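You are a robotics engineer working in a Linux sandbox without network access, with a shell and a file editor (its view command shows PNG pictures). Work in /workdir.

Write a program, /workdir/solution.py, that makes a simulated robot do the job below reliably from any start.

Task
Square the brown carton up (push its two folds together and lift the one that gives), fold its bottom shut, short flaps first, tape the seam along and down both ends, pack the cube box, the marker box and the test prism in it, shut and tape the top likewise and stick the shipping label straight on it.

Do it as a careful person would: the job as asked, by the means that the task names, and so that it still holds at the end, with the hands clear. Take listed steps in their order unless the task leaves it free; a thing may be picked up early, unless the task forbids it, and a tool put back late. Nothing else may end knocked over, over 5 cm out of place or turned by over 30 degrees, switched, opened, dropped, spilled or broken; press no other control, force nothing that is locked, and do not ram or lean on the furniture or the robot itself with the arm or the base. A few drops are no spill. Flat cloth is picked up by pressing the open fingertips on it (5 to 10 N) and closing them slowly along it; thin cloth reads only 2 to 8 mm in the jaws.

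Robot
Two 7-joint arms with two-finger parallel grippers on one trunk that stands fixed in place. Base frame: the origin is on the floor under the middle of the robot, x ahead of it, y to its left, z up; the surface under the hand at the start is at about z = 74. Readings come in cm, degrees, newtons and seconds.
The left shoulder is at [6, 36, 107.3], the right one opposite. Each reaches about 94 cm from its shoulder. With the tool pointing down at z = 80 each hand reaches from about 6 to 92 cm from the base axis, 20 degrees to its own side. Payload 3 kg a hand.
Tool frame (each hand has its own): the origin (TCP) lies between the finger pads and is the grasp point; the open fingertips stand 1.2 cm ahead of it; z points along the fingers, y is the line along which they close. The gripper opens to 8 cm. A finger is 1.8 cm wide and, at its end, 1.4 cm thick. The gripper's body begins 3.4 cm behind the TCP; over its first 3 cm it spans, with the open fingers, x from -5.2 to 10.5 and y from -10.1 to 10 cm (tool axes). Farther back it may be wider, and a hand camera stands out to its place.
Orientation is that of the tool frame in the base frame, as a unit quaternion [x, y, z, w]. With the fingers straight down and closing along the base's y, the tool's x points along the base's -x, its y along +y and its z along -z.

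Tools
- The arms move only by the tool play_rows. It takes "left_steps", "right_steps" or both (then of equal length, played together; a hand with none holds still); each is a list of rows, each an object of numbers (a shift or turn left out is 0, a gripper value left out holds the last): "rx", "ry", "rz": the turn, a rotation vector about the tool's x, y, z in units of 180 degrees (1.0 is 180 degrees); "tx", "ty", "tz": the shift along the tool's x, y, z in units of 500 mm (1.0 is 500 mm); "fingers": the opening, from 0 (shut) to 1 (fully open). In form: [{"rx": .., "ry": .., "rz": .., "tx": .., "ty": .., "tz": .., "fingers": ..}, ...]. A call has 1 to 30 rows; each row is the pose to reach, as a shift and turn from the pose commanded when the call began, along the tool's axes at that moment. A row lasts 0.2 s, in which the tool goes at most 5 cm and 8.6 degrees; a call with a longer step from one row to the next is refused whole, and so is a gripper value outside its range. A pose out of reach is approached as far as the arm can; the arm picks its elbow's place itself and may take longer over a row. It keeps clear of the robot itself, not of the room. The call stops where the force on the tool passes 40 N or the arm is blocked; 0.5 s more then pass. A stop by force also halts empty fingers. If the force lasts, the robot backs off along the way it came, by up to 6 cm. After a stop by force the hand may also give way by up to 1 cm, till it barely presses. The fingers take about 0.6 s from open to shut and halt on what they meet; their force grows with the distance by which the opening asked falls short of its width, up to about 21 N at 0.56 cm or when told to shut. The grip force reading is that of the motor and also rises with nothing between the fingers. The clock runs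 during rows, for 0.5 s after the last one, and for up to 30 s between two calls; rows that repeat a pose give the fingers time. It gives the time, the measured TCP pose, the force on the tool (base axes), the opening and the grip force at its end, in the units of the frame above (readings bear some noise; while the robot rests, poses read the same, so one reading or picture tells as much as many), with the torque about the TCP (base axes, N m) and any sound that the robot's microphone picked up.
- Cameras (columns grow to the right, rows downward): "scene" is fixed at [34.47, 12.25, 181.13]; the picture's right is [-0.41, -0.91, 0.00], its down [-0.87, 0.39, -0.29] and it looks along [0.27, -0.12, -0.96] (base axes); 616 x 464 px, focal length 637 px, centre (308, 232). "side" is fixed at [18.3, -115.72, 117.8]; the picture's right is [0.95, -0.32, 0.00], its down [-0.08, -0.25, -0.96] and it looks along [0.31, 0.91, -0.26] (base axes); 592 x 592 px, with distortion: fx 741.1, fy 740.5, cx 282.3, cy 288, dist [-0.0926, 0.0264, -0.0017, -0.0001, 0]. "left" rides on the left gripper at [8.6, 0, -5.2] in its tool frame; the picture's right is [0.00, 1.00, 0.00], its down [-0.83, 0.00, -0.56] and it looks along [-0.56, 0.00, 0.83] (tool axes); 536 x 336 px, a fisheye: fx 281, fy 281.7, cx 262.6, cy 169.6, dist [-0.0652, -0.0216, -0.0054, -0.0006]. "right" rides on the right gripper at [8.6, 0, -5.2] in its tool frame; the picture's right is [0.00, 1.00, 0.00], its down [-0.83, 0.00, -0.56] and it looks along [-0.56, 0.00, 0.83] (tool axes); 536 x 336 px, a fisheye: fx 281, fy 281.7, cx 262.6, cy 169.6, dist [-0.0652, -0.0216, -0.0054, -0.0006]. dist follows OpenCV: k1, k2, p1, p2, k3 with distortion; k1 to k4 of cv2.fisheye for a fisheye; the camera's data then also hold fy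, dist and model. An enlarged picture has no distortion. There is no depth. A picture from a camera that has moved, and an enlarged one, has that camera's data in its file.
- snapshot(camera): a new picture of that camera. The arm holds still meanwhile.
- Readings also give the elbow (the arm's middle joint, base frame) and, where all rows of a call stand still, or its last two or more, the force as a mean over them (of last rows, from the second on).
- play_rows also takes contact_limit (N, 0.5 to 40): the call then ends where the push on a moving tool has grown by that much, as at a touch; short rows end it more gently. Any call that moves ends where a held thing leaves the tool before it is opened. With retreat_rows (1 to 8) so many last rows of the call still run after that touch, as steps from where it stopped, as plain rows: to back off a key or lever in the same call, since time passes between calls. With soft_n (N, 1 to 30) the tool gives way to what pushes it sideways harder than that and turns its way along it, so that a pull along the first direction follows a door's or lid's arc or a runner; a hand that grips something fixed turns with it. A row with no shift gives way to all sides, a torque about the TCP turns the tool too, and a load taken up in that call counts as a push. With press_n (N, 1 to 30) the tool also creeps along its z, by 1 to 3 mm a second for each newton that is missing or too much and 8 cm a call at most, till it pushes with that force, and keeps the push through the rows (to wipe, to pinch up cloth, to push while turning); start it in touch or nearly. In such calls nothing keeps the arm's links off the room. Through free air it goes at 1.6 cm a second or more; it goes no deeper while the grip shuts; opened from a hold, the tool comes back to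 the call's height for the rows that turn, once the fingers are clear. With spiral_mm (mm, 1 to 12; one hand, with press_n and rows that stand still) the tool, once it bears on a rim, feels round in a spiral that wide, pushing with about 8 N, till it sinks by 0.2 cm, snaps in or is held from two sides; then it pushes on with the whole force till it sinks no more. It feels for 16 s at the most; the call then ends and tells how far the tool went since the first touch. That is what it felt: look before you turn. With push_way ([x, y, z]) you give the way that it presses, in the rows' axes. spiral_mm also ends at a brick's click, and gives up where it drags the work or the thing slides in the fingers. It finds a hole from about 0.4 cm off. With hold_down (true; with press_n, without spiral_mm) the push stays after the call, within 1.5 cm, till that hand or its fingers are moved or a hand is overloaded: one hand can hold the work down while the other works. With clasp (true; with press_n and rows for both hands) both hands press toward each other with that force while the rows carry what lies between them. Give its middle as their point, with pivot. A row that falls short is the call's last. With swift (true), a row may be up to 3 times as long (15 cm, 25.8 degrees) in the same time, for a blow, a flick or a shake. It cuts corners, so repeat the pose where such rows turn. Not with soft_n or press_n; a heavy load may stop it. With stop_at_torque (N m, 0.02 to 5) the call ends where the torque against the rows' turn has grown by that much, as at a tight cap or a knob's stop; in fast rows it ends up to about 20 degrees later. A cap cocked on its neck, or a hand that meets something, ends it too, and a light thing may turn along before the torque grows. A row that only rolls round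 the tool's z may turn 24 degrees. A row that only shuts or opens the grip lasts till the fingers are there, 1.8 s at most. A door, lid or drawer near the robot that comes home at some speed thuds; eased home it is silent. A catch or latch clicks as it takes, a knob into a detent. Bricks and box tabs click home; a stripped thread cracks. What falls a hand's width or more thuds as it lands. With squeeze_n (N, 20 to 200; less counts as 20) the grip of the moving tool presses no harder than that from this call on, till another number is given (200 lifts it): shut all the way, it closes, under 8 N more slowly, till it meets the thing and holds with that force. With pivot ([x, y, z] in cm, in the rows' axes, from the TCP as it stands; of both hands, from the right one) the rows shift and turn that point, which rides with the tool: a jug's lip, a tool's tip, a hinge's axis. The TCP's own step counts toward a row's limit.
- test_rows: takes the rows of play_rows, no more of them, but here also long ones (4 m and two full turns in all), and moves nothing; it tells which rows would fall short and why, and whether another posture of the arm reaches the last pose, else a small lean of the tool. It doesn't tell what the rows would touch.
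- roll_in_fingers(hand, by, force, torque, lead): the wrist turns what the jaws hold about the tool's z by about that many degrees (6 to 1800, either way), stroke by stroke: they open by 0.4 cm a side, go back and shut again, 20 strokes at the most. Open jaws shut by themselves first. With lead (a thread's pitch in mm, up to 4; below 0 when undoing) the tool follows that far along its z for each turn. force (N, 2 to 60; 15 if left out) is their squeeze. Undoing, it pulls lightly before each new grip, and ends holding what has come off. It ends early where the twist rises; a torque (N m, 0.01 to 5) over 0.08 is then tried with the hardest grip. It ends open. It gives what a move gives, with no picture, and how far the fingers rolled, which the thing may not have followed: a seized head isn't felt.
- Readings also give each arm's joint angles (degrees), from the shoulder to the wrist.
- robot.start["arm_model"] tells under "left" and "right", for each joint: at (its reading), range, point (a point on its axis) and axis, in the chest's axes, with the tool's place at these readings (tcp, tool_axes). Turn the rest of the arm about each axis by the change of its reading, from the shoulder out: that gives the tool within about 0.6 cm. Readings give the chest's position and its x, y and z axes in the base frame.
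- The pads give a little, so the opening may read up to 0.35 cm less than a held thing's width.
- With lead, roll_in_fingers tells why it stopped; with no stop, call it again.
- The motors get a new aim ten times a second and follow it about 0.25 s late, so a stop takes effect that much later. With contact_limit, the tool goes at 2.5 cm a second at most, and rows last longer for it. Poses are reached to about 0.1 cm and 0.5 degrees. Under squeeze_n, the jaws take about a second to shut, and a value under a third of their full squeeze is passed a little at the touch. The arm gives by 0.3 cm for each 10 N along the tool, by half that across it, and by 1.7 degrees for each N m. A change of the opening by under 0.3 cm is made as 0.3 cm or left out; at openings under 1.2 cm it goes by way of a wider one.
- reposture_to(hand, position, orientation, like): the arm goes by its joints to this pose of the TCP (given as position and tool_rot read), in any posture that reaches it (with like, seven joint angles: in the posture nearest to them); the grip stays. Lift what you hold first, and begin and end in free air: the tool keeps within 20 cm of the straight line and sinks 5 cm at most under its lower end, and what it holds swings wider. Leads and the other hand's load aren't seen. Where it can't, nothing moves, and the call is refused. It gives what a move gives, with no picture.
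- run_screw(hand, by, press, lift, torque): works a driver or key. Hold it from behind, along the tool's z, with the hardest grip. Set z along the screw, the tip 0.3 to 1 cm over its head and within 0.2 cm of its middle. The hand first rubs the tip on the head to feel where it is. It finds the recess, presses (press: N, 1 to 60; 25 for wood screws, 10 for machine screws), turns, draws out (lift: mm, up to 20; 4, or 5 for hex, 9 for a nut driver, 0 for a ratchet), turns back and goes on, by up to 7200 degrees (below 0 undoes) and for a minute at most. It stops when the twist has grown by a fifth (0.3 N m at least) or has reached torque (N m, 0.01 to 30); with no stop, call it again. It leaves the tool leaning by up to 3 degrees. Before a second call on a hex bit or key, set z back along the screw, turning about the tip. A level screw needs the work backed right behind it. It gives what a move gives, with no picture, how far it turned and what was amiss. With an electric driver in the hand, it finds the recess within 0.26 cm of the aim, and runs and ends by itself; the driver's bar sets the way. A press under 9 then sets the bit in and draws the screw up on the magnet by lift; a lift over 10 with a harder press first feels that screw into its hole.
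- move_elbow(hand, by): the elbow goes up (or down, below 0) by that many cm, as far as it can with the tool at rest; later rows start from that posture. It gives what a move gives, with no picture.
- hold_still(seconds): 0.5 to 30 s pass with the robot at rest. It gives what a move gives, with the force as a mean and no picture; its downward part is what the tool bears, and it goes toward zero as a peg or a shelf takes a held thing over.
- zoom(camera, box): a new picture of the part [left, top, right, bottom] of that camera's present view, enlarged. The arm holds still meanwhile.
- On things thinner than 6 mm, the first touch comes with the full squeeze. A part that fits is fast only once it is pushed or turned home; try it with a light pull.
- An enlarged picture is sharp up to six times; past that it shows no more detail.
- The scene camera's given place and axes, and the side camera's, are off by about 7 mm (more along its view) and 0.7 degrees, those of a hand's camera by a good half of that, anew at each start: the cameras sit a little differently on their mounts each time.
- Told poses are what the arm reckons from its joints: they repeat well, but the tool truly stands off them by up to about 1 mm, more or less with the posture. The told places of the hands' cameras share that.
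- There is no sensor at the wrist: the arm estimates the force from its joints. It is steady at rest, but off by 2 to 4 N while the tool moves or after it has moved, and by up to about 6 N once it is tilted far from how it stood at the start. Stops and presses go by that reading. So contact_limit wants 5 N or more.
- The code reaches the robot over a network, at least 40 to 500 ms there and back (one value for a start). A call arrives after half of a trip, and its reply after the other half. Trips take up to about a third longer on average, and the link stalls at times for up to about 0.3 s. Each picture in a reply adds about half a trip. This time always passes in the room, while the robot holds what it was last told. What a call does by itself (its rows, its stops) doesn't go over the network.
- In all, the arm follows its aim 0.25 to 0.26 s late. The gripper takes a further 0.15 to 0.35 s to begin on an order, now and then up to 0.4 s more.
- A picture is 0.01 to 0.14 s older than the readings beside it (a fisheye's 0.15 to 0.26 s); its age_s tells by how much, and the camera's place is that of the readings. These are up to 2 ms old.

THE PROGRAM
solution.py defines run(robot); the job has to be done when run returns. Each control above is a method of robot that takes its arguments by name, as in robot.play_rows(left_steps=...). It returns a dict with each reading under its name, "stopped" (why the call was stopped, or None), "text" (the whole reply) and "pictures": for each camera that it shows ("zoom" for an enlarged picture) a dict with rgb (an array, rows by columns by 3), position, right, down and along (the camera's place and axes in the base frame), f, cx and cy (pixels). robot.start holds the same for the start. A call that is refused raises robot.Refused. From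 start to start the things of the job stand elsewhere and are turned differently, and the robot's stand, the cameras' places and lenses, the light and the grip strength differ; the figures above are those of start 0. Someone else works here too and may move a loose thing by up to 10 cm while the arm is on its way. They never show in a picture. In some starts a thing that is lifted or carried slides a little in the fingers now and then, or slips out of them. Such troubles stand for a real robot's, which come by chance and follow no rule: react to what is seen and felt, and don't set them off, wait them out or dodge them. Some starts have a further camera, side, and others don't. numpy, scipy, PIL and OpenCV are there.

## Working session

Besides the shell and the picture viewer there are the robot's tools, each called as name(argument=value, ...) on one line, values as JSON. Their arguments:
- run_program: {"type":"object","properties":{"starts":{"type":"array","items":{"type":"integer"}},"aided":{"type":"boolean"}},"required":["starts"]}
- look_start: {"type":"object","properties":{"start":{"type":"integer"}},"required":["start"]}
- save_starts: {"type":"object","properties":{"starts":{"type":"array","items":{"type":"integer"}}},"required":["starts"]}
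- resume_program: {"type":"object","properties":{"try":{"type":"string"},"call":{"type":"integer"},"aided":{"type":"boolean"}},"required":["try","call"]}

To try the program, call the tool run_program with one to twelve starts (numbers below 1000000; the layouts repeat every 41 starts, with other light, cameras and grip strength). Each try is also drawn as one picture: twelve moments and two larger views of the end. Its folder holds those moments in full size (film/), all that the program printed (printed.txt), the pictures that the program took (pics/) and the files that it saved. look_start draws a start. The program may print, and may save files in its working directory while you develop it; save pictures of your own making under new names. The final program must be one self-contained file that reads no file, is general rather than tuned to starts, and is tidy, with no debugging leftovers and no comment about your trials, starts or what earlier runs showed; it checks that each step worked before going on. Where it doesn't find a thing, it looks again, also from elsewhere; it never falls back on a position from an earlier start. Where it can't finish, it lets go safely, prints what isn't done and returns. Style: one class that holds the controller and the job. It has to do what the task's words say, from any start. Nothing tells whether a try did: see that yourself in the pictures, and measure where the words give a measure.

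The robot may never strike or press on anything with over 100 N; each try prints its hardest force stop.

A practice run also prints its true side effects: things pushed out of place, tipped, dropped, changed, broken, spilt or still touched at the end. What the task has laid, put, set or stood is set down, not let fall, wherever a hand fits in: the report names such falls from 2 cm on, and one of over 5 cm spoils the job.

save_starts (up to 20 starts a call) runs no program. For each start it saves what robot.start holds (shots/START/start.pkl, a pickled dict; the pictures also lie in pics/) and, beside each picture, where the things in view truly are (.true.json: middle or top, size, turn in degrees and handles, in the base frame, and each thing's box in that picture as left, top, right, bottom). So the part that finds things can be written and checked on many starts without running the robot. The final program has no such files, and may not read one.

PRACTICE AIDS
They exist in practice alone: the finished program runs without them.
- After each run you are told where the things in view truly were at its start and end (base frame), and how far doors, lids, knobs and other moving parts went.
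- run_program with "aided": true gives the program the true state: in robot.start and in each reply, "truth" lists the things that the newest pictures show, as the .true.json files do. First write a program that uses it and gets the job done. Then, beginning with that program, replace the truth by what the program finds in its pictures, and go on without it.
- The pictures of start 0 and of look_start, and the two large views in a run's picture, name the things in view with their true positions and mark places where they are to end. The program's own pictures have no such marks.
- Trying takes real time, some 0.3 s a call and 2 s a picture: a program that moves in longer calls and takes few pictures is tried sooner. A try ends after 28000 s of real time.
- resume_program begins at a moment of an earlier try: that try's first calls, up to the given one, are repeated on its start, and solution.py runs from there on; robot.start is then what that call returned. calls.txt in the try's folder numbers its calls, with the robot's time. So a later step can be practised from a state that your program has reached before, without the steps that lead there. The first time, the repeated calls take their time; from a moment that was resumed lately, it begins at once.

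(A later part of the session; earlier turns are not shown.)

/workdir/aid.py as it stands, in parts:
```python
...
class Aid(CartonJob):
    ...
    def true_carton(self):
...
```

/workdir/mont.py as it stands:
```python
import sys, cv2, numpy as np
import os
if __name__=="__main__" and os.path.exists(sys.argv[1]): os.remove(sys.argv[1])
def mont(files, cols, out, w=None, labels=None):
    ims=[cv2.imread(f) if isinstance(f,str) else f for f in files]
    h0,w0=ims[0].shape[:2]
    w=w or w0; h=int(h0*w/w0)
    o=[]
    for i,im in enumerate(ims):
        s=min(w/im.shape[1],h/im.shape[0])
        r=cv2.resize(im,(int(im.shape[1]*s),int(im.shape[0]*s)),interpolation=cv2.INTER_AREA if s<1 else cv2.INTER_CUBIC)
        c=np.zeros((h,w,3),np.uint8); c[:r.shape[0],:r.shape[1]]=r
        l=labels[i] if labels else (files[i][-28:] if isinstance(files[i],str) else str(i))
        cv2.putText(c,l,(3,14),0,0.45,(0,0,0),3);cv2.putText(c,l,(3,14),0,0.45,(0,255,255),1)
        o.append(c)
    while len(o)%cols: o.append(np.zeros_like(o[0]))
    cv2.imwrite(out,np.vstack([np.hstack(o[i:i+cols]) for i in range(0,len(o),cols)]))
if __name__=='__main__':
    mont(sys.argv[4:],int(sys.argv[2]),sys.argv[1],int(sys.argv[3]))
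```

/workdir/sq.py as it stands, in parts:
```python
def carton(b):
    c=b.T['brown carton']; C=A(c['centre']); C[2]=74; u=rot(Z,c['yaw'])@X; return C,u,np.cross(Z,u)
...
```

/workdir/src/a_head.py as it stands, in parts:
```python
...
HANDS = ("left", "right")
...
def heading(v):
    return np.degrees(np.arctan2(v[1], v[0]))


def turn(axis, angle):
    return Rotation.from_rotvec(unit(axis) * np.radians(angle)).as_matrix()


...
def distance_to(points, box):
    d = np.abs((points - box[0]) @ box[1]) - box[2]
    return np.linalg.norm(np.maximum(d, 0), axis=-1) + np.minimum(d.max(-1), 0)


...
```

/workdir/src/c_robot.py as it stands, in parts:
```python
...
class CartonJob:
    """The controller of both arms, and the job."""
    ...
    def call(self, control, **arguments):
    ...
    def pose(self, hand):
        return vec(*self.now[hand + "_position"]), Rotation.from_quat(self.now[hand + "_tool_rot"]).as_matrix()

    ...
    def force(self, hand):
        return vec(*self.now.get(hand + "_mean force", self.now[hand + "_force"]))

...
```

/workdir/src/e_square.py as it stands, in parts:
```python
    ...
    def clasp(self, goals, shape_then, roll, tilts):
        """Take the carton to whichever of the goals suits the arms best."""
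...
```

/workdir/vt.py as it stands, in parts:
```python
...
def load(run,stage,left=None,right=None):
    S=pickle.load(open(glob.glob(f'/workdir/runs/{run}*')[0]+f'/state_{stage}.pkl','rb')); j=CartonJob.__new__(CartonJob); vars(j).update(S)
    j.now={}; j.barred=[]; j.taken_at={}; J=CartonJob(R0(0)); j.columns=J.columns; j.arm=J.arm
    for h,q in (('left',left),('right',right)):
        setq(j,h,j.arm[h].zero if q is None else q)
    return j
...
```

run_program(starts=[2,8,34,35], aided=true)

```text
start 2: the program ran to its end; ended at 1313 s after 542 calls; force stops 0; side effects: none; picture: runs/073_start2/film.png
truly, at the start (base frame, cm): brown carton middle [50.3, -9.2, 74.2], turned -108.0 degrees; cube box middle [36.7, 33.3, 75.5], turned 165.0 degrees; brown carton inside top [46.1, -7.8, 82.3], turned -108.0 degrees; marker box middle [45.9, 14.4, 75.7], turned 22.0 degrees; test prism middle [33.2, 14.3, 75.8], turned -94.0 degrees; shipping label middle [58.0, 20.0, 81.5], turned -90.0 degrees; brown carton left wall middle [51.3, -6.4, 74.8], turned to 2.0 degrees (shut 90.0, open 0.0); brown carton left top flap middle [59.6, -9.1, 74.8], turned to 0.0 degrees (shut 90.0, open 0.0); brown carton front top flap middle [59.0, -12.1, 74.2], turned to 0.0 degrees (shut 90.0, open 0.0); label feeder middle [60.6, 20.0, 77.7], turned -90.0 degrees; brown carton back wall middle [45.3, -24.4, 75.1], turned to 178.0 degrees (shut 90.0, open 0.0); brown carton back top flap middle [54.0, -27.3, 75.1], turned to 0.0 degrees (shut 90.0, open 0.0); brown carton left bottom flap middle [43.0, -3.6, 74.8], turned to 0.0 degrees (shut 90.0, open 0.0); brown carton front bottom flap middle [41.6, -6.4, 74.2], turned to 0.0 degrees (shut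 90.0, open 0.0); brown carton right wall middle [44.4, -27.3, 74.5], turned to 2.0 degrees (shut 90.0, open 0.0); brown carton back bottom flap middle [36.6, -21.6, 75.1], turned to 0.0 degrees (shut 90.0, open 0.0)
truly, at the end (base frame, cm): brown carton middle [55.1, -12.1, 79.3], turned -71.0 degrees; cube box middle [43.6, -7.6, 76.2], turned -159.0 degrees; brown carton inside top [47.4, -14.8, 74.8], turned -71.0 degrees; marker box middle [46.6, -15.2, 76.2], turned -170.0 degrees; test prism middle [46.7, -15.0, 79.7], turned -79.0 degrees; shipping label middle [50.8, -13.0, 84.5], turned -161.0 degrees; brown carton right top flap middle [49.7, -21.7, 83.9], turned to 89.9 degrees (shut 90.0, open 0.0); brown carton back top flap middle [43.6, -16.5, 84.3], turned to 89.9 degrees (shut 90.0, open 0.0); brown carton left top flap middle [45.2, -8.2, 83.9], turned to 89.9 degrees (shut 90.0, open 0.0); brown carton left wall middle [43.7, -4.4, 79.2], turned to 88.6 degrees (shut 90.0, open 0.0); brown carton back wall middle [39.8, -17.9, 79.2], turned to 91.4 degrees (shut 90.0, open 0.0); brown carton right wall middle [51.2, -25.5, 79.2], turned to 88.6 degrees (shut 90.0, open 0.0); brown carton front top flap middle [51.3, -13.4, 84.3], turned to 90.2 degrees (shut 90.0, open 0.0); red tape gun middle [44.5, -48.2, 76.9], turned 6.0 degrees
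truly, parts that move: brown carton left wall turns from 90 (shut) to 0 (open) degrees: 2 at the start, 2 to 135 on the way, 88.6 at the end; brown carton left top flap turns from 90 (shut) to 0 (open) degrees: 0 at the start, 0 to 139.2 on the way, 89.9 at the end; brown carton front top flap turns from 90 (shut) to 0 (open) degrees: 0 at the start, -92.9 to 90.3 on the way, 90.2 at the end; brown carton back wall turns from 90 (shut) to 0 (open) degrees: 178 at the start, 45 to 178 on the way, 91.4 at the end; brown carton back top flap turns from 90 (shut) to 0 (open) degrees: 0 at the start, -89.7 to 90.3 on the way, 89.9 at the end; brown carton left bottom flap turns from 90 (shut) to 0 (open) degrees: 0 at the start, 0 to 146.3 on the way, 89.7 at the end; brown carton front bottom flap turns from 90 (shut) to 0 (open) degrees: 0 at the start, -90.4 to 90.3 on the way, 90 at the end; brown carton right wall turns from 90 (shut) to 0 (open) degrees: 2 at the start, 2 to 135 on the way, 88.6 at the end
skew 0.0 true [-0.7  3.9 10.5] 0
done: survey 11, room 69, square 86, stand 113, splay 123, short 165, long 177, tape 239, turn 270, pack 365, short2 396, long2 410, tape2 474, label 512, tidy 532

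start 8: the program ran to its end; ended at 1439 s after 598 calls; force stops 2, the hardest at 45 N; side effects: none; picture: runs/073_start8/film.png
truly, at the start (base frame, cm): brown carton middle [65.5, -2.5, 74.2], turned -79.0 degrees; cube box middle [48.7, 12.9, 75.5], turned 38.0 degrees; brown carton inside top [61.1, -3.3, 82.3], turned -79.0 degrees; marker box middle [63.4, 21.2, 75.7], turned 15.0 degrees; test prism middle [52.7, 30.3, 75.8], turned -159.0 degrees; shipping label middle [75.9, 18.3, 81.5], turned -78.0 degrees; brown carton back wall middle [68.4, -18.2, 75.1], turned to 178.0 degrees (shut 90.0, open 0.0); brown carton back bottom flap middle [59.5, -19.9, 75.1], turned to 0.0 degrees (shut 90.0, open 0.0); brown carton right wall middle [69.0, -21.2, 74.5], turned to 2.0 degrees (shut 90.0, open 0.0); brown carton right bottom flap middle [60.4, -22.8, 74.5], turned to -0.0 degrees (shut 90.0, open 0.0); brown carton back top flap middle [77.4, -16.5, 75.1], turned to 0.0 degrees (shut 90.0, open 0.0); brown carton front bottom flap middle [56.5, -4.2, 74.2], turned to 0.0 degrees (shut 90.0, open 0.0); brown carton left wall middle [64.9, 0.4, 74.8], turned to 2.0 degrees (shut 90.0, open 0.0); brown carton left bottom flap middle [56.4, -1.2, 74.8], turned to 0.0 degrees (shut 90.0, open 0.0); brown carton right top flap middle [77.6, -19.6, 74.5], turned to -0.0 degrees (shut 90.0, open 0.0); brown carton front top flap middle [74.5, -0.8, 74.2], turned to 0.0 degrees (shut 90.0, open 0.0)
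truly, at the end (base frame, cm): brown carton middle [58.4, -12.6, 79.3], turned -73.0 degrees; cube box middle [48.1, -7.6, 76.2], turned 16.0 degrees; brown carton inside top [50.6, -15.0, 74.8], turned -73.0 degrees; marker box middle [49.8, -15.5, 76.2], turned -172.0 degrees; test prism middle [49.8, -14.6, 79.7], turned -82.0 degrees; shipping label middle [54.3, -14.1, 84.5], turned -163.0 degrees; brown carton right top flap middle [52.7, -22.1, 83.9], turned to 90.0 degrees (shut 90.0, open 0.0); brown carton back top flap middle [46.8, -16.7, 84.3], turned to 89.9 degrees (shut 90.0, open 0.0); brown carton left top flap middle [48.6, -8.4, 83.9], turned to 90.0 degrees (shut 90.0, open 0.0); brown carton left wall middle [47.3, -4.6, 79.2], turned to 88.4 degrees (shut 90.0, open 0.0); brown carton right wall middle [54.0, -25.9, 79.2], turned to 88.4 degrees (shut 90.0, open 0.0); brown carton back wall middle [42.9, -17.9, 79.2], turned to 91.6 degrees (shut 90.0, open 0.0); brown carton front top flap middle [54.5, -13.8, 84.3], turned to 90.2 degrees (shut 90.0, open 0.0); brown carton right bottom flap middle [52.7, -22.1, 74.6], turned to 89.7 degrees (shut 90.0, open 0.0)
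truly, parts that move: brown carton back wall turns from 90 (shut) to 0 (open) degrees: 178 at the start, 45 to 178 on the way, 91.6 at the end; brown carton back bottom flap turns from 90 (shut) to 0 (open) degrees: 0 at the start, -93.6 to 90.3 on the way, 89.9 at the end; brown carton right wall turns from 90 (shut) to 0 (open) degrees: 2 at the start, 2 to 135 on the way, 88.4 at the end; brown carton right bottom flap turns from 90 (shut) to 0 (open) degrees: -0 at the start, -0.2 to 146.4 on the way, 89.7 at the end; brown carton back top flap turns from 90 (shut) to 0 (open) degrees: 0 at the start, -88.9 to 90.3 on the way, 89.9 at the end; brown carton front bottom flap turns from 90 (shut) to 0 (open) degrees: 0 at the start, -90.3 to 90.3 on the way, 90 at the end; brown carton left wall turns from 90 (shut) to 0 (open) degrees: 2 at the start, 2 to 135 on the way, 88.4 at the end; brown carton left bottom flap turns from 90 (shut) to 0 (open) degrees: 0 at the start, -0.8 to 146.4 on the way, 89.7 at the end
! 51 stopped in row 24 (right hand): the force on the tool passed its limit at 45 N (the readin 
STOPPED 51 in open_walls: a move was stopped (stopped in row 24 (right hand): the force on the tool passed its limit at 45 N (the readings are from after the stop); the command
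!! 203 the tape gun slipped out of the hand: stopped in row 8 (right hand): the held thing left the tool; the commanded pose is now the measured one
STOPPED 203 in lay_gun_down: the tape gun slipped out of the hand
! 330 stopped in row 4 (left hand): the force on the tool passed its limit at 40 N (the readings 
STOPPED 330 in take_item: a move was stopped (stopped in row 4 (left hand): the force on the tool passed its limit at 40 N (the readings are from after the stop); the commanded
skew -0.4 true [ 0.   4.  10.5] 0
done: survey 11, room 44, square 76, stand 104, splay 114, short 143, long 157, tape 265, turn 309, pack 420, short2 452, long2 480, tape2 547, label 581, tidy 598

start 34: the program ran to its end; ended at 396 s after 164 calls; force stops 0; side effects: none; picture: runs/073_start34/film.png
truly, at the start (base frame, cm): brown carton middle [50.2, -4.2, 74.2], turned -89.0 degrees; cube box middle [31.5, 7.1, 75.5], turned 51.0 degrees; brown carton inside top [45.7, -4.3, 82.3], turned -89.0 degrees; marker box middle [41.9, 14.7, 75.7], turned 106.0 degrees; test prism middle [36.3, 29.3, 75.8], turned -48.0 degrees; shipping label middle [62.5, 16.6, 81.5], turned -114.0 degrees; brown carton back wall middle [50.5, -20.2, 75.1], turned to 178.0 degrees (shut 90.0, open 0.0); label feeder middle [64.9, 15.5, 77.7], turned -114.0 degrees; brown carton back bottom flap middle [41.4, -20.4, 75.1], turned to 0.0 degrees (shut 90.0, open 0.0); brown carton back top flap middle [59.6, -20.0, 75.1], turned to 0.0 degrees (shut 90.0, open 0.0); brown carton right wall middle [50.6, -23.2, 74.5], turned to 2.0 degrees (shut 90.0, open 0.0); brown carton left wall middle [50.1, -1.2, 74.8], turned to 2.0 degrees (shut 90.0, open 0.0); brown carton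 front bottom flap middle [41.0, -4.4, 74.2], turned to 0.0 degrees (shut 90.0, open 0.0); brown carton front top flap middle [59.3, -4.0, 74.2], turned to 0.0 degrees (shut 90.0, open 0.0); brown carton right bottom flap middle [41.8, -23.4, 74.5], turned to -0.0 degrees (shut 90.0, open 0.0); brown carton right top flap middle [59.3, -23.0, 74.5], turned to -0.0 degrees (shut 90.0, open 0.0)
truly, at the end (base frame, cm): brown carton middle [46.1, -8.4, 74.2], turned -19.0 degrees; cube box middle [31.5, 7.1, 75.5], turned 51.0 degrees; brown carton inside top [44.6, -12.6, 82.3], turned -19.0 degrees; marker box middle [41.6, 15.2, 75.7], turned 102.0 degrees; test prism middle [36.3, 29.3, 75.8], turned -48.0 degrees; shipping label middle [62.5, 16.6, 81.5], turned -114.0 degrees; brown carton back bottom flap middle [51.0, -19.7, 88.1], turned to 1.3 degrees (shut 90.0, open 0.0); brown carton left top flap middle [42.3, 2.2, 81.3], turned to 0.1 degrees (shut 90.0, open 0.0); brown carton back top flap middle [56.9, -2.4, 88.1], turned to 1.5 degrees (shut 90.0, open 0.0); brown carton left wall middle [39.5, -6.1, 81.3], turned to 58.4 degrees (shut 90.0, open 0.0); brown carton back wall middle [54.0, -11.1, 88.2], turned to 121.6 degrees (shut 90.0, open 0.0); brown carton left bottom flap middle [36.7, -14.4, 81.3], turned to 0.0 degrees (shut 90.0, open 0.0); brown carton right bottom flap middle [57.8, -21.6, 81.1], turned to -0.2 degrees (shut 90.0, open 0.0); red tape gun middle [52.1, -45.7, 76.9], turned 5.0 degrees; brown carton front top flap middle [49.0, 0.3, 74.2], turned to 0.5 degrees (shut 90.0, open 0.0)
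truly, parts that move: brown carton back wall turns from 90 (shut) to 0 (open) degrees: 178 at the start, 45 to 178 on the way, 121.6 at the end; brown carton back bottom flap turns from 90 (shut) to 0 (open) degrees: 0 at the start, 0 to 4.5 on the way, 1.3 at the end; brown carton back top flap turns from 90 (shut) to 0 (open) degrees: 0 at the start, 0 to 1.7 on the way, 1.5 at the end; brown carton right wall turns from 90 (shut) to 0 (open) degrees: 2 at the start, 2 to 135 on the way, 58.4 at the end; brown carton left wall turns from 90 (shut) to 0 (open) degrees: 2 at the start, 2 to 135 on the way, 58.4 at the end; brown carton front bottom flap turns from 90 (shut) to 0 (open) degrees: 0 at the start, 0 to 1.2 on the way, 1.2 at the end; brown carton front top flap turns from 90 (shut) to 0 (open) degrees: 0 at the start, 0 to 0.5 on the way, 0.5 at the end; brown carton right bottom flap turns from 90 (shut) to 0 (open) degrees: -0 at the start, -0.2 to -0 on the way, -0.2 at the end
STOPPED 83 in clasp: the hands did not meet the carton
LOST C[45.8, -10.7, 74.2] y-19 t0 I[44.3, -14.9, 82.3] w[58.2] b0,0,0,-0 t0,-,2,0 
LOST C[46.1, -8.4, 74.2] y-19 t0 I[44.6, -12.6, 82.3] w[58.4] b-,-0,1,0 t0,-,2,0 
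FAILED in stand call 143: the carton could not be stood up
done: survey 11, room 46, square 62

start 35: the program ran to its end; ended at 1390 s after 551 calls; force stops 2, the hardest at 46 N; side effects: none; picture: runs/073_start35/film.png
truly, at the start (base frame, cm): brown carton middle [64.0, 2.5, 74.2], turned -94.0 degrees; cube box middle [83.7, 14.6, 75.5], turned -19.0 degrees; brown carton inside top [59.5, 2.8, 82.3], turned -94.0 degrees; marker box middle [52.1, 42.8, 75.7], turned -92.0 degrees; test prism middle [68.0, 36.4, 75.8], turned -136.0 degrees; shipping label middle [82.9, 30.9, 81.5], turned -83.0 degrees; brown carton back wall middle [62.9, -13.5, 75.1], turned to 178.0 degrees (shut 90.0, open 0.0); brown carton back top flap middle [72.0, -14.1, 75.1], turned to 0.0 degrees (shut 90.0, open 0.0); brown carton right wall middle [62.7, -16.5, 74.5], turned to 2.0 degrees (shut 90.0, open 0.0); brown carton right top flap middle [71.4, -17.1, 74.5], turned to -0.0 degrees (shut 90.0, open 0.0); brown carton back bottom flap middle [53.8, -12.8, 75.1], turned to 0.0 degrees (shut 90.0, open 0.0); brown carton right bottom flap middle [54.0, -15.9, 74.5], turned to -0.0 degrees (shut 90.0, open 0.0); brown carton front top flap middle [73.1, 1.9, 74.2], turned to 0.0 degrees (shut 90.0, open 0.0); red tape gun middle [65.0, -40.6, 76.9], turned 24.0 degrees; brown carton left wall middle [64.2, 5.5, 74.8], turned to 2.0 degrees (shut 90.0, open 0.0); brown carton left top flap middle [72.9, 4.9, 74.8], turned to 0.0 degrees (shut 90.0, open 0.0)
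truly, at the end (base frame, cm): brown carton middle [62.7, -9.4, 79.3], turned -70.0 degrees; cube box middle [50.5, -5.5, 76.2], turned -156.0 degrees; brown carton inside top [55.0, -12.2, 74.8], turned -70.0 degrees; marker box middle [54.0, -12.6, 76.1], turned -169.0 degrees; test prism middle [54.1, -11.9, 79.6], turned -80.0 degrees; shipping label middle [58.7, -10.9, 84.5], turned -159.0 degrees; brown carton left top flap middle [52.5, -5.6, 83.9], turned to 90.0 degrees (shut 90.0, open 0.0); brown carton right top flap middle [57.5, -18.9, 83.9], turned to 90.0 degrees (shut 90.0, open 0.0); brown carton back top flap middle [51.2, -13.7, 84.3], turned to 90.0 degrees (shut 90.0, open 0.0); brown carton left wall middle [51.1, -1.8, 79.2], turned to 89.9 degrees (shut 90.0, open 0.0); brown carton back wall middle [47.3, -15.1, 79.2], turned to 90.1 degrees (shut 90.0, open 0.0); brown carton right wall middle [58.9, -22.7, 79.2], turned to 89.9 degrees (shut 90.0, open 0.0); brown carton front top flap middle [58.9, -10.8, 84.3], turned to 90.3 degrees (shut 90.0, open 0.0)
truly, parts that move: brown carton back wall turns from 90 (shut) to 0 (open) degrees: 178 at the start, 45 to 178 on the way, 90.1 at the end; brown carton back top flap turns from 90 (shut) to 0 (open) degrees: 0 at the start, -89.5 to 90.3 on the way, 90 at the end; brown carton right wall turns from 90 (shut) to 0 (open) degrees: 2 at the start, 2 to 135 on the way, 89.9 at the end; brown carton right top flap turns from 90 (shut) to 0 (open) degrees: -0 at the start, -2.7 to 145.9 on the way, 90 at the end; brown carton back bottom flap turns from 90 (shut) to 0 (open) degrees: 0 at the start, -93.5 to 90.3 on the way, 90 at the end; brown carton right bottom flap turns from 90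 (shut) to 0 (open) degrees: -0 at the start, -0 to 146.3 on the way, 89.7 at the end; brown carton front top flap turns from 90 (shut) to 0 (open) degrees: 0 at the start, -92.8 to 90.3 on the way, 90.3 at the end; brown carton left wall turns from 90 (shut) to 0 (open) degrees: 2 at the start, 2 to 135 on the way, 89.9 at the end
! 364 stopped in row 22 (right hand): the force on the tool passed its limit at 42 N (the readin 
STOPPED 364 in sweep_long_flaps: a move was stopped (stopped in row 22 (right hand): the force on the tool passed its limit at 42 N (the readings are from after the stop); the command
! 378 stopped in row 7 (right hand): the force on the tool passed its limit at 46 N (the reading 
STOPPED 378 in splay: a move was stopped (stopped in row 7 (right hand): the force on the tool passed its limit at 46 N (the readings are from after the stop); the commande
skew -0.0 true [ 0.   4.  10.5] 1
done: survey 11, room 31, square 47, stand 64, splay 74, short 103, long 117, tape 184, turn 227, pack 327, short2 359, long2 434, tape2 497, label 534, tidy 551
```

```bash
cd /workdir; awk '/== room/{p=1} p' runs/073_start34/log.txt | grep -v "## plan" | grep -vE "^[0-9]+ repo" | sed 's/q\[[^]]*\]//g' | cut -c1-190 | sed -n 10,48p
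```

```text
57 play t168 l[49.3 15.8 97.8] F[ 1.3 -1.   0.9] g5.00  r[ 49.  -20.6  98.4] F[ 1.6 -0.4  1.1] g4.00 
60 hold t175 l[ 36.3  10.  115. ] F[-0.1 -0.4  0.9] g5.00  r[ 36.4 -36.  115. ] F[1.1 0.8 1.4] g4.00 
## saw [ 49.3 -10.3] y-89.9 o90.5 f[] s0.89 | C[49.3, -10.4, 74.2] y-90 t0 I[44.9, -10.4, 82.3] w[90.9] b-,0,0,-0 t-,0,0,-0 
## == square call 62 t 175 cpu 2
65 play t189 l[49.3 -1.6 91.3] F[-0.8 -0.4  1.5] g8.00  r[ 49.4 -18.8  91.5] F[ 2.3  0.3 -0.1] g8.00 
66 play t191 l[49.5 -2.1 91.4] F[-2.4 20.4  1. ] g8.00  r[ 49.5 -18.2  91.5] F[  2.9 -18.    0.4] g8.00 
67 play t198 l[ 46.1 -14.5  92.4] F[-20.6   6.3   3.5] g8.00  r[ 61.7 -18.2  92.6] F[23.1 -7.3 -1.8] g8.00 
68 play t200 l[ 46.  -14.5  91.5] F[-21.    6.2   4.6] g7.96  r[ 61.8 -18.2  91.7] F[22.  -7.2 -0.1] g8.00 
69 play t201 l[ 45.1 -13.9  91.4] F[-1.2  0.8  2.2] g8.00  r[ 62.8 -18.1  91.5] F[ 1.5 -0.2  1.7] g8.00 
70 play t203 l[ 44.3 -13.7  98.3] F[ 0.6 -1.3  0.9] g8.00  r[ 63.5 -18.3  98.5] F[2.9 0.5 2.5] g8.00 
74 hold t212 l[ 36.3  10.  115. ] F[1.  0.9 2.9] g8.00  r[ 36.3 -36.  115. ] F[0.6 1.  2. ] g8.00 
77 hold t215 l[ 36.4  10.  115. ] F[0.9 0.9 2.9] g8.00  r[ 36.3 -36.  115. ] F[0.6 1.  2. ] g8.00 
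## saw [ 48.1 -12.5] y-40.7 o62.0 f[] s0.88 | C[48.0, -12.5, 74.2] y-41 t0 I[45.1, -15.9, 82.3] w[61.3] b0,0,0,-0 t-,-,2,-0 
82 play t228 l[44.5 -9.3 89.6] F[-2.1 -0.2  2.9] g8.00  r[ 56.8 -21.3  89.4] F[2.9 1.8 2.7] g8.00 
83 play t230 l[ 45.4 -10.1  89.6] F[-0.6 -0.5  2.6] g8.00  r[ 55.9 -20.5  89.4] F[3.  2.  0.8] g8.00 
## STOPPED 83 in clasp: the hands did not meet the carton
84 play t233 l[ 45.4 -10.1  89.6] F[-1.  -0.7  2.2] g8.00  r[ 55.7 -22.1 101.1] F[1.4 2.3 1.9] g8.00 
85 play t236 l[ 44.8  -9.5 101. ] F[0.1 0.  1.9] g8.00  r[ 55.7 -22.1 101.1] F[1.7 2.5 1.2] g8.00 
88 hold t243 l[ 36.4  10.  115. ] F[ 1.   0.4 -1.6] g8.00  r[ 36.4 -36.  115. ] F[ 1.2 -0.1  1.5] g8.00 
## saw [44.2 -8.9] y-41.1 o58.6 f[] s0.89 | C[44.1, -8.9, 74.2] y-41 t0 I[41.1, -12.3, 82.3] w[57.9] b-,0,0,-0 t0,-,2,-0 
94 play t256 l[40.9 -6.  89. ] F[ 0.1 -0.1  2.2] g8.00  r[ 53.7 -17.3  89.1] F[ 2.6 -0.8  3.1] g8.00 
95 play t259 l[41.4 -6.4 89.1] F[-17.   14.7   1.8] g8.00  r[ 53.4 -17.1  89.3] F[ 18.3 -14.    1.7] g8.00 
96 play t264 l[ 46.2 -14.3  89.9] F[-22.5   8.6  -0.8] g8.00  r[ 61.7 -18.2  90.3] F[24.7 -7.7  3.9] g8.00 
97 play t266 l[ 46.2 -14.4  88.9] F[-21.6   7.    1.8] g8.00  r[ 61.8 -18.2  89.4] F[23.6 -7.6  3.3] g8.00 
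98 play t267 l[ 45.2 -13.9  89. ] F[1.3 0.  1.9] g8.00  r[ 62.7 -18.1  89. ] F[-0.7  0.7  1.9] g8.00 
99 play t269 l[ 44.5 -13.7  96. ] F[ 0.6 -0.1  1.3] g8.00  r[ 63.5 -18.3  96. ] F[ 1.3 -0.7  1.5] g8.00 
104 hold t280 l[ 36.4  10.  115. ] F[ 0.7  1.  -0. ] g8.00  r[ 36.4 -36.  115. ] F[-0.7  1.4  2.5] g8.00 
107 hold t283 l[ 36.4  10.  115. ] F[ 0.7  1.1 -0.1] g8.00  r[ 36.4 -36.  115. ] F[-0.7  1.4  2.5] g8.00 
## saw [ 44.7 -12.3] y-25.8 o57.7 f[] s0.90 | C[44.7, -12.3, 74.2] y-26 t0 I[42.8, -16.3, 82.3] w[57.9] b0,0,0,-0 t0,-,2,0 
112 play t294 l[ 36.4  10.1 115. ] F[-0.3  0.3  0.8] g8.00  r[ 47.4 -26.2  90.5] F[2.2 3.9 1.9] g4.48 
113 play t296 l[ 36.4  10.  115. ] F[-0.6  0.3  1.1] g8.00  r[ 47.4 -26.2  90.5] F[1.8 3.9 1.9] g0.00 
114 play t298 l[ 36.4  10.  115. ] F[-0.6  0.3  1. ] g8.00  r[ 47.4 -26.2  90.5] F[1.8 3.9 1.9] g3.00 
115 play t300 l[ 36.4  10.  115. ] F[0.1 0.9 1.1] g8.00  r[ 44.4 -32.4  91.7] F[2.5 5.2 1.5] g3.00 
118 hold t306 l[ 36.4  10.  115. ] F[-0.8  0.6 -0.3] g8.00  r[ 36.3 -36.  115. ] F[1.7 2.1 0.4] g3.00 
121 hold t309 l[ 36.4  10.  115. ] F[-0.9  0.6 -0.3] g8.00  r[ 36.3 -36.  115. ] F[1.7 2.1 0.4] g3.00 
## LOST C[45.8, -10.7, 74.2] y-19 t0 I[44.3, -14.9, 82.3] w[58.2] b0,0,0,-0 t0,-,2,0 
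124 hold t314 l[ 36.4  10.  115. ] F[-0.8  0.6 -0.3] g8.00  r[ 36.3 -36.  115. ] F[1.6 2.1 0.5] g3.00 
## saw [ 45.8 -10.7] y-19.1 o58.8 f[] s0.86 | C[45.8, -10.7, 74.2] y-19 t0 I[44.3, -14.9, 82.3] w[58.2] b0,0,0,-0 t0,-,2,0 
129 play t323 l[ 36.4  10.1 115. ] F[-0.4  0.2  0.8] g8.00  r[ 49.9 -23.9  90.6] F[2.4 4.  2.1] g4.48 
```

View /workdir/runs/073_start34/film.png

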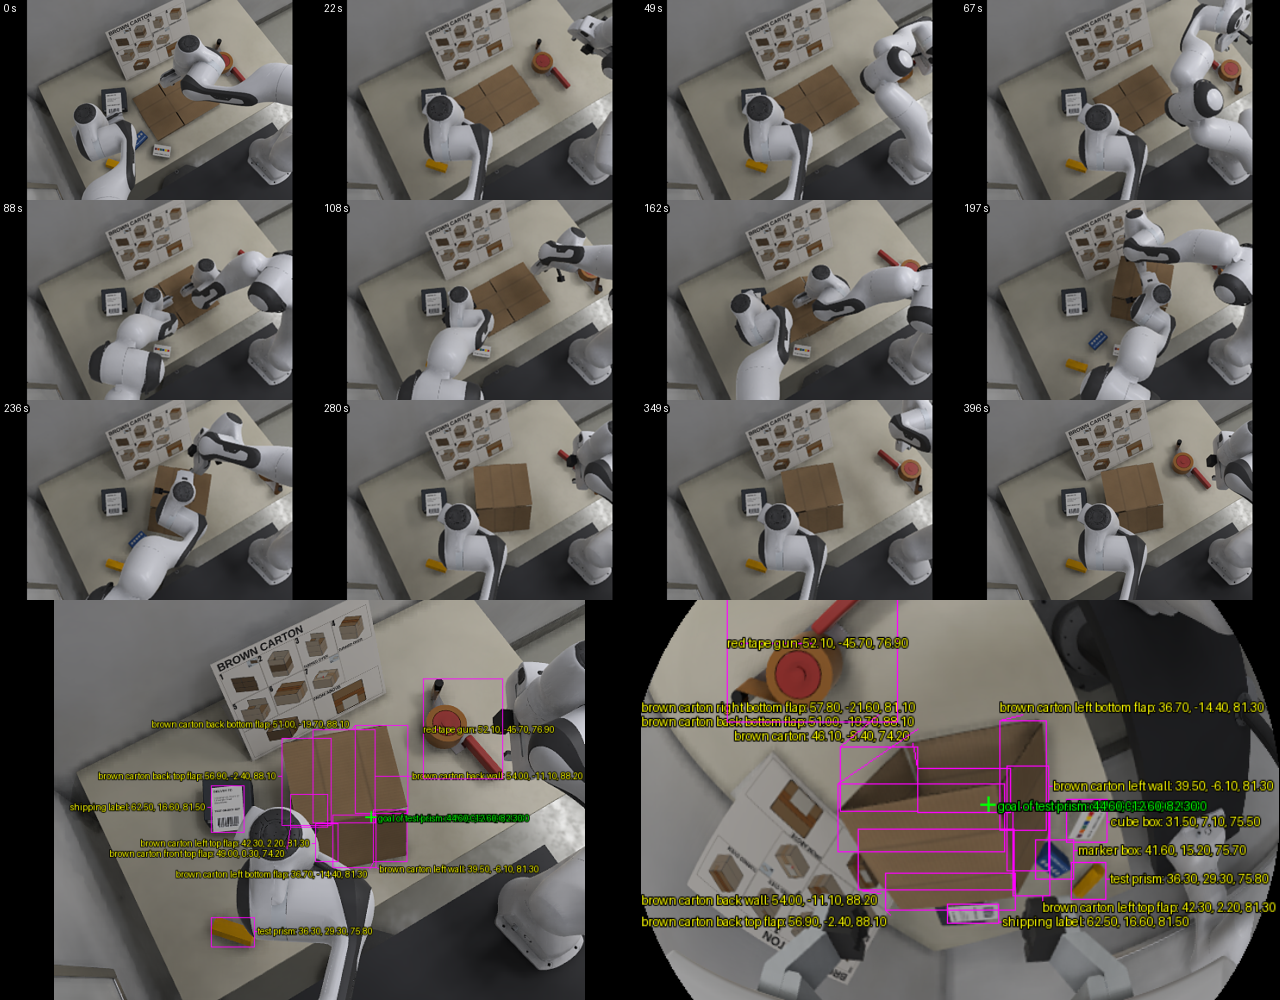

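```bash
cd /workdir; grep -E "^(6[3-9]) " runs/073_start34/log.txt | cut -c1-220; python - <<'E'
from vt import *
j=load('073_start34','square')
print('near',j.near_edge,'leaf',j.leaflet.at,j.leaflet.yaw,'lying',j.lying_place.at,j.lying_place.yaw,'station',j.station.at,'carton',j.carton.at,j.carton.yaw)
s,g=j.carton,j.lying_place
for sh in np.linspace(0,1,7):
    at=s.at*(1-sh)**2+g.at*sh*(2-sh); yaw=s.yaw+(g.yaw-s.yaw)*sh
    pts=np.array([(u,v,h) for u in (-11.35,0,11.35) for v in (-13,-6,0,6,13) for h in (1,8,17)])@turn(Z,yaw).T+at
    print(round(yaw),{k:round(min(distance_to(pts,b).min() for b in bx),1) for k,bx in j.things.items() if k!='carton'})
E
python - <<'E'
import cv2,glob
f=sorted(glob.glob('/workdir/runs/073_start34/film/*')); print(f)
E
```

```text
63 repo t184 l[49.3 -0.4 98.4] F[ 0.1 -0.9  2.7] g5.00 q[  31    5    7  129   21   37 -158] r[ 36.4 -36.  115. ] F[0.6 0.8 1.3] g4.00 q[  5 -51  -7 151   1  75 -58]
64 repo t186 l[49.3 -0.3 98.5] F[-0.8  0.3  0.9] g5.00 q[  31    5    7  129   21   37 -158] r[ 49.4 -20.   98.4] F[0.8 1.3 1.8] g4.00 q[  4  -9  12 144  27  44  -4]
65 play t189 l[49.3 -1.6 91.3] F[-0.8 -0.4  1.5] g8.00 q[  31   14    8  129   24   28 -161] r[ 49.4 -18.8  91.5] F[ 2.3  0.3 -0.1] g8.00 q[  6   0  14 146  31  32  -7]
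66 play t191 l[49.5 -2.1 91.4] F[-2.4 20.4  1. ] g8.00 q[  30   15   10  129   28   27 -164] r[ 49.5 -18.2  91.5] F[  2.9 -18.    0.4] g8.00 q[  6   1  14 145  35  32  -9]
67 play t198 l[ 46.1 -14.5  92.4] F[-20.6   6.3   3.5] g8.00 q[ 74  23 -22 118 -10  26 -41] r[ 61.7 -18.2  92.6] F[23.1 -7.3 -1.8] g8.00 q[  2  25  14 104   4  67 -62]
68 play t200 l[ 46.  -14.5  91.5] F[-21.    6.2   4.6] g7.96 q[ 74  24 -22 118  -9  25 -40] r[ 61.8 -18.2  91.7] F[22.  -7.2 -0.1] g8.00 q[  3  26  14 105   4  66 -62]
69 play t201 l[ 45.1 -13.9  91.4] F[-1.2  0.8  2.2] g8.00 q[ 73  23 -20 119  -8  27 -42] r[ 62.8 -18.1  91.5] F[ 1.5 -0.2  1.7] g8.00 q[  3  27  14 103   2  65 -62]
near 24.999999999999996 leaf [ 74.02 -16.84  74.  ] -0.06217137530846404 lying [ 54. -16.  74.] -13.333333333333332 station [ 50.5 -13.   74. ] carton [ 49.34 -10.27  74.  ] -89.8616722827199
-90 {'leaflet': np.float64(11.7), 'tape gun': np.float64(33.8), 'feeder': np.float64(8.1), 'marker box': np.float64(9.1), 'test prism': np.float64(23.6), 'cube box': np.float64(5.1)}
-77 {'leaflet': np.float64(8.1), 'tape gun': np.float64(31.3), 'feeder': np.float64(7.9), 'marker box': np.float64(12.2), 'test prism': np.float64(28.1), 'cube box': np.float64(7.9)}
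-64 {'leaflet': np.float64(5.5), 'tape gun': np.float64(28.2), 'feeder': np.float64(8.3), 'marker box': np.float64(13.7), 'test prism': np.float64(30.6), 'cube box': np.float64(12.2)}
-52 {'leaflet': np.float64(4.1), 'tape gun': np.float64(24.9), 'feeder': np.float64(9.5), 'marker box': np.float64(13.8), 'test prism': np.float64(31.1), 'cube box': np.float64(15.6)}
-39 {'leaflet': np.float64(3.7), 'tape gun': np.float64(22.9), 'feeder': np.float64(11.2), 'marker box': np.float64(11.9), 'test prism': np.float64(29.3), 'cube box': np.float64(17.4)}
-26 {'leaflet': np.float64(4.4), 'tape gun': np.float64(22.9), 'feeder': np.float64(13.7), 'marker box': np.float64(11.0), 'test prism': np.float64(28.2), 'cube box': np.float64(15.6)}
-13 {'leaflet': np.float64(6.1), 'tape gun': np.float64(24.7), 'feeder': np.float64(13.4), 'marker box': np.float64(11.6), 'test prism': np.float64(27.9), 'cube box': np.float64(13.8)}
['/workdir/runs/073_start34/film/00_0s.png', '/workdir/runs/073_start34/film/01_22s.png', '/workdir/runs/073_start34/film/02_49s.png', '/workdir/runs/073_start34/film/03_67s.png', '/workdir/runs/073_start34/film/04_88s.png', '/workdir/runs/073_start34/film/05_108s.png', '/workdir/runs/073_start34/film/06_162s.png', '/workdir/runs/073_start34/film/07_197s.png', '/workdir/runs/073_start34/film/08_236s.png', '/workdir/runs/073_start34/film/09_280s.png', '/workdir/runs/073_start34/film/10_349s.png', '/workdir/runs/073_start34/film/11_396s.png']
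```

```bash
cd /workdir; python - <<'E'
import cv2,numpy as np
a=[cv2.imread('runs/073_start34/film/'+f) for f in ('07_197s.png','08_236s.png')]
cv2.imwrite('v/a.png',np.hstack([cv2.resize(x[40:380,160:500],None,fx=1.8,fy=1.8) for x in a]))
E
for r in 073_start2 073_start8 073_start35 071_start12 071_start22 071_start30 066_start16; do echo $r; awk '/== room/{p=1} /== stand/{p=0} p' runs/$r/log.txt | grep -E "saw" | sed 's/.*saw \(.*\) f\[.*\(w\[[^]]*\]\).*/\1 \2/' | tr '\n' ';'; echo; done
```

```text
073_start2
[ 48.1 -16.7] y-100.1 o92.1 w[92.0];[ 50.6 -16.1] y-14.2 o87.4 w[86.9];[ 49.4 -12.8] y-41.1 o86.6 w[85.8];
073_start8
[62.3 -2.3] y-70.6 o1.6 w[];[62.5 -2.8] y-70.3 o91.4 w[91.2];[53.1 -9.8] y-27.9 o69.0 w[68.3];[ 54.6 -13.9] y-41.0 o81.7 w[80.2];
073_start35
[64.   1.5] y-93.9 o92.0 w[92.5];[ 56.3 -10.4] y-41.2 o88.5 w[87.3];
071_start12
[66.5 -1.4] y-90.1 o91.5 w[91.6];[60.2 -8.1] y-40.9 o87.3 w[86.4];
071_start22
[ 74.9 -13.2] y-79.2 o91.2 w[91.7];[ 57.1 -17.8] y-17.8 o89.9 w[89.0];[ 58.1 -14.6] y-40.8 o89.0 w[87.9];
071_start30
[ 72.9 -16.1] y-99.1 o90.5 w[];[ 56.2 -16.6] y-40.9 o88.0 w[87.5];
066_start16
[63.  -7.4] y-90.2 o91.8 w[91.8];[ 53.3 -12.4] y-41.4 o88.1 w[86.9];
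```

View /workdir/v/a.png

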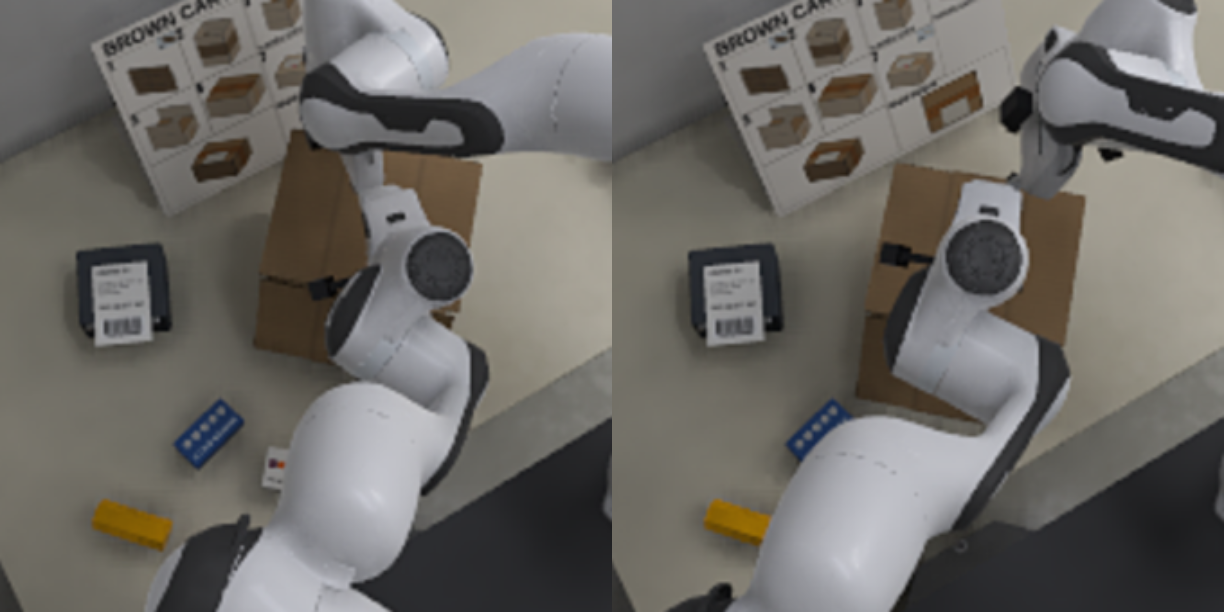

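```bash
cd /workdir; cat > x1.py <<'E'

def probe(self, tag):
    self.call("snapshot", camera="side" if tag.endswith("s") else "scene"); t = self.T
    mid = (self.pose("left")[0] + self.pose("right")[0]) / 2
    print(tag, mid, "%.0f" % heading(self.pose("right")[0] - self.pose("left")[0]), self.true_carton()[:64], self.force("left"), self.force("right"))

_move = CartonJob.move
def xmove(self, **a):
    hands = [h for h in HANDS if h in a]
    if len(hands) < 2: return _move(self, **a)
    n = len(a["left"]); cuts = list(range(0, n, 3 if n <= 4 else 2)) + [n]
    for i, k in zip(cuts, cuts[1:]):
        _move(self, **{**a, **{h: a[h][i:k] for h in hands}}); probe(self, "%d/%d" % (k, n))
Aid.move = xmove
def exp(self):
    self.clasp([self.lying_place], self.carton.shape, 0, ((0, 0), (0, 25), (-20, 25)))
Aid.stages = lambda self: [("stand", lambda: exp(self))]
E
./mk from=073_start34:square x1.py
```

```text
resume 073_start34 call 62
```

resume_program(try="073_start34", call=62, aided=true)

```text
start 34: the program ran to its end; ended at 220 s after 26 calls; force stops 0; side effects: none; picture: runs/074_start34/film.png
truly, at the start (base frame, cm): brown carton middle [50.2, -4.2, 74.2], turned -89.0 degrees; cube box middle [31.5, 7.1, 75.5], turned 51.0 degrees; brown carton inside top [45.7, -4.3, 82.3], turned -89.0 degrees; marker box middle [41.9, 14.7, 75.7], turned 106.0 degrees; test prism middle [36.3, 29.3, 75.8], turned -48.0 degrees; shipping label middle [62.5, 16.6, 81.5], turned -114.0 degrees; brown carton back wall middle [50.5, -20.2, 75.1], turned to 178.0 degrees (shut 90.0, open 0.0); label feeder middle [64.9, 15.5, 77.7], turned -114.0 degrees; brown carton back bottom flap middle [41.4, -20.4, 75.1], turned to 0.0 degrees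 (shut 90.0, open 0.0); brown carton back top flap middle [59.6, -20.0, 75.1], turned to 0.0 degrees (shut 90.0, open 0.0); brown carton right wall middle [50.6, -23.2, 74.5], turned to 2.0 degrees (shut 90.0, open 0.0); brown carton left wall middle [50.1, -1.2, 74.8], turned to 2.0 degrees (shut 90.0, open 0.0); brown carton front bottom flap middle [41.0, -4.4, 74.2], turned to 0.0 degrees (shut 90.0, open 0.0); brown carton front top flap middle [59.3, -4.0, 74.2], turned to 0.0 degrees (shut 90.0, open 0.0); brown carton right bottom flap middle [41.8, -23.4, 74.5], turned to -0.0 degrees (shut 90.0, open 0.0); brown carton right top flap middle [59.3, -23.0, 74.5], turned to -0.0 degrees (shut 90.0, open 0.0)
truly, at the end (base frame, cm): brown carton middle [48.1, -13.3, 74.2], turned -31.0 degrees; cube box middle [31.5, 7.1, 75.5], turned 51.0 degrees; brown carton inside top [45.8, -17.2, 82.3], turned -31.0 degrees; marker box middle [41.9, 14.7, 75.7], turned 106.0 degrees; test prism middle [36.3, 29.3, 75.8], turned -48.0 degrees; shipping label middle [62.5, 16.6, 81.5], turned -114.0 degrees; brown carton back wall middle [54.7, -17.3, 88.6], turned to 119.0 degrees (shut 90.0, open 0.0); brown carton back top flap middle [59.4, -9.5, 88.6], turned to 0.0 degrees (shut 90.0, open 0.0); brown carton back bottom flap middle [50.0, -25.1, 88.6], turned to 0.0 degrees (shut 90.0, open 0.0); brown carton left wall middle [41.8, -9.6, 81.5], turned to 61.0 degrees (shut 90.0, open 0.0); brown carton right wall middle [61.0, -21.1, 81.3], turned to 61.0 degrees (shut 90.0, open 0.0); brown carton right top flap middle [65.5, -13.6, 81.3], turned to 0.0 degrees (shut 90.0, open 0.0); brown carton left bottom flap middle [37.3, -17.1, 81.5], turned to -0.0 degrees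 (shut 90.0, open 0.0); brown carton left top flap middle [46.3, -2.1, 81.5], turned to -0.0 degrees (shut 90.0, open 0.0); brown carton right bottom flap middle [56.5, -28.6, 81.3], turned to 0.0 degrees (shut 90.0, open 0.0); leaflet middle [83.0, -16.4, 87.3], turned -90.0 degrees
truly, parts that move: brown carton back wall turns from 90 (shut) to 0 (open) degrees: 178 at the start, 45 to 178 on the way, 119 at the end; brown carton back bottom flap turns from 90 (shut) to 0 (open) degrees: 0 at the start, 0 to 0 on the way, 0 at the end; brown carton back top flap turns from 90 (shut) to 0 (open) degrees: 0 at the start, 0 to 0 on the way, 0 at the end; brown carton right wall turns from 90 (shut) to 0 (open) degrees: 2 at the start, 2 to 135 on the way, 61 at the end; brown carton left wall turns from 90 (shut) to 0 (open) degrees: 2 at the start, 2 to 135 on the way, 61 at the end; brown carton front bottom flap turns from 90 (shut) to 0 (open) degrees: 0 at the start, 0 to 0.3 on the way, 0.3 at the end; brown carton front top flap turns from 90 (shut) to 0 (open) degrees: 0 at the start, 0 to 0.1 on the way, 0.1 at the end; brown carton right bottom flap turns from 90 (shut) to 0 (open) degrees: -0 at the start, -0 to -0 on the way, 0 at the end
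3/3 [ 49.4 -10.2  91.4] -90 C[49.3, -10.4, 74.2] y-90 t0 I[44.9, -10.4, 82.3] w[90.9] b0,0,0 [0.2 0.3 0.6] [1.6 1.5 0.7]
1/1 [ 49.6 -10.2  91.5] -90 C[49.3, -10.4, 74.2] y-90 t0 I[44.9, -10.4, 82.3] w[90.9] b-,0,0 [-2.2 21.4  0.1] [  2.4 -18.4   1.4]
2/13 [ 50.3 -11.2  92.5] -84 C[49.6, -10.4, 74.2] y-87 t0 I[45.2, -10.7, 82.3] w[87.2] b-,0,0 [-4.5 20.2 -0.1] [  3.2 -18.6   4.1]
4/13 [ 51.6 -12.8  92.5] -71 C[50.8, -11.4, 74.2] y-73 t0 I[46.5, -12.7, 82.3] w[84.1] b-,0,0 [-6.9 20.2  0.2] [  9.2 -18.4   1.4]
6/13 [ 52.6 -14.1  92.5] -59 C[51.0, -11.8, 74.2] y-64 t0 I[47.0, -13.8, 82.3] w[79.4] b0,0,0 [-9.8 17.2 -1.2] [ 12.  -16.5   3.4]
8/13 [ 53.3 -15.1  92.4] -46 C[50.9, -12.8, 74.2] y-53 t0 I[47.4, -15.5, 82.3] w[77.2] b0,0,0 [-14.2  15.7  -0.2] [ 15.6 -14.    3.6]
10/13 [ 53.8 -15.8  92.5] -33 C[50.6, -13.4, 74.2] y-42 t0 I[47.6, -16.7, 82.3] w[74.6] b0,0,0 [-17.   12.5   1.2] [ 17.7 -11.8   3.6]
12/13 [ 53.9 -16.2  92.5] -20 C[50.3, -13.8, 74.2] y-38 t0 I[47.6, -17.3, 82.3] w[72.2] b0,0,0 [-18.1   8.8  -1.4] [20.2 -8.5  4.2]
13/13 [ 54.  -16.2  92.5] -14 C[50.0, -14.2, 74.2] y-33 t0 I[47.6, -18.0, 82.4] w[71.7] b0,0,0 [-16.6   7.3   0.1] [17.8 -9.2  3. ]
1/1 [ 54.  -16.3  91.5] -14 C[48.3, -13.3, 74.2] y-33 t0 I[45.9, -17.0, 82.3] w[63.3] b0,0,0 [-18.7   5.9   1.9] [20.6 -7.9  4.2]
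1/1 [ 54.  -16.   91.4] -13 C[48.1, -13.3, 74.2] y-31 t0 I[45.8, -17.2, 82.3] w[61.0] b0,0,0 [-0.3  0.   1.8] [ 2.  -0.1  2.7]
1/1 [ 54.  -16.   98.4] -13 C[48.1, -13.3, 74.2] y-31 t0 I[45.8, -17.2, 82.3] w[61.0] b0,0,0 [ 0.3  0.6 -0.1] [0.6 0.6 1.6]
done: stand 88
```

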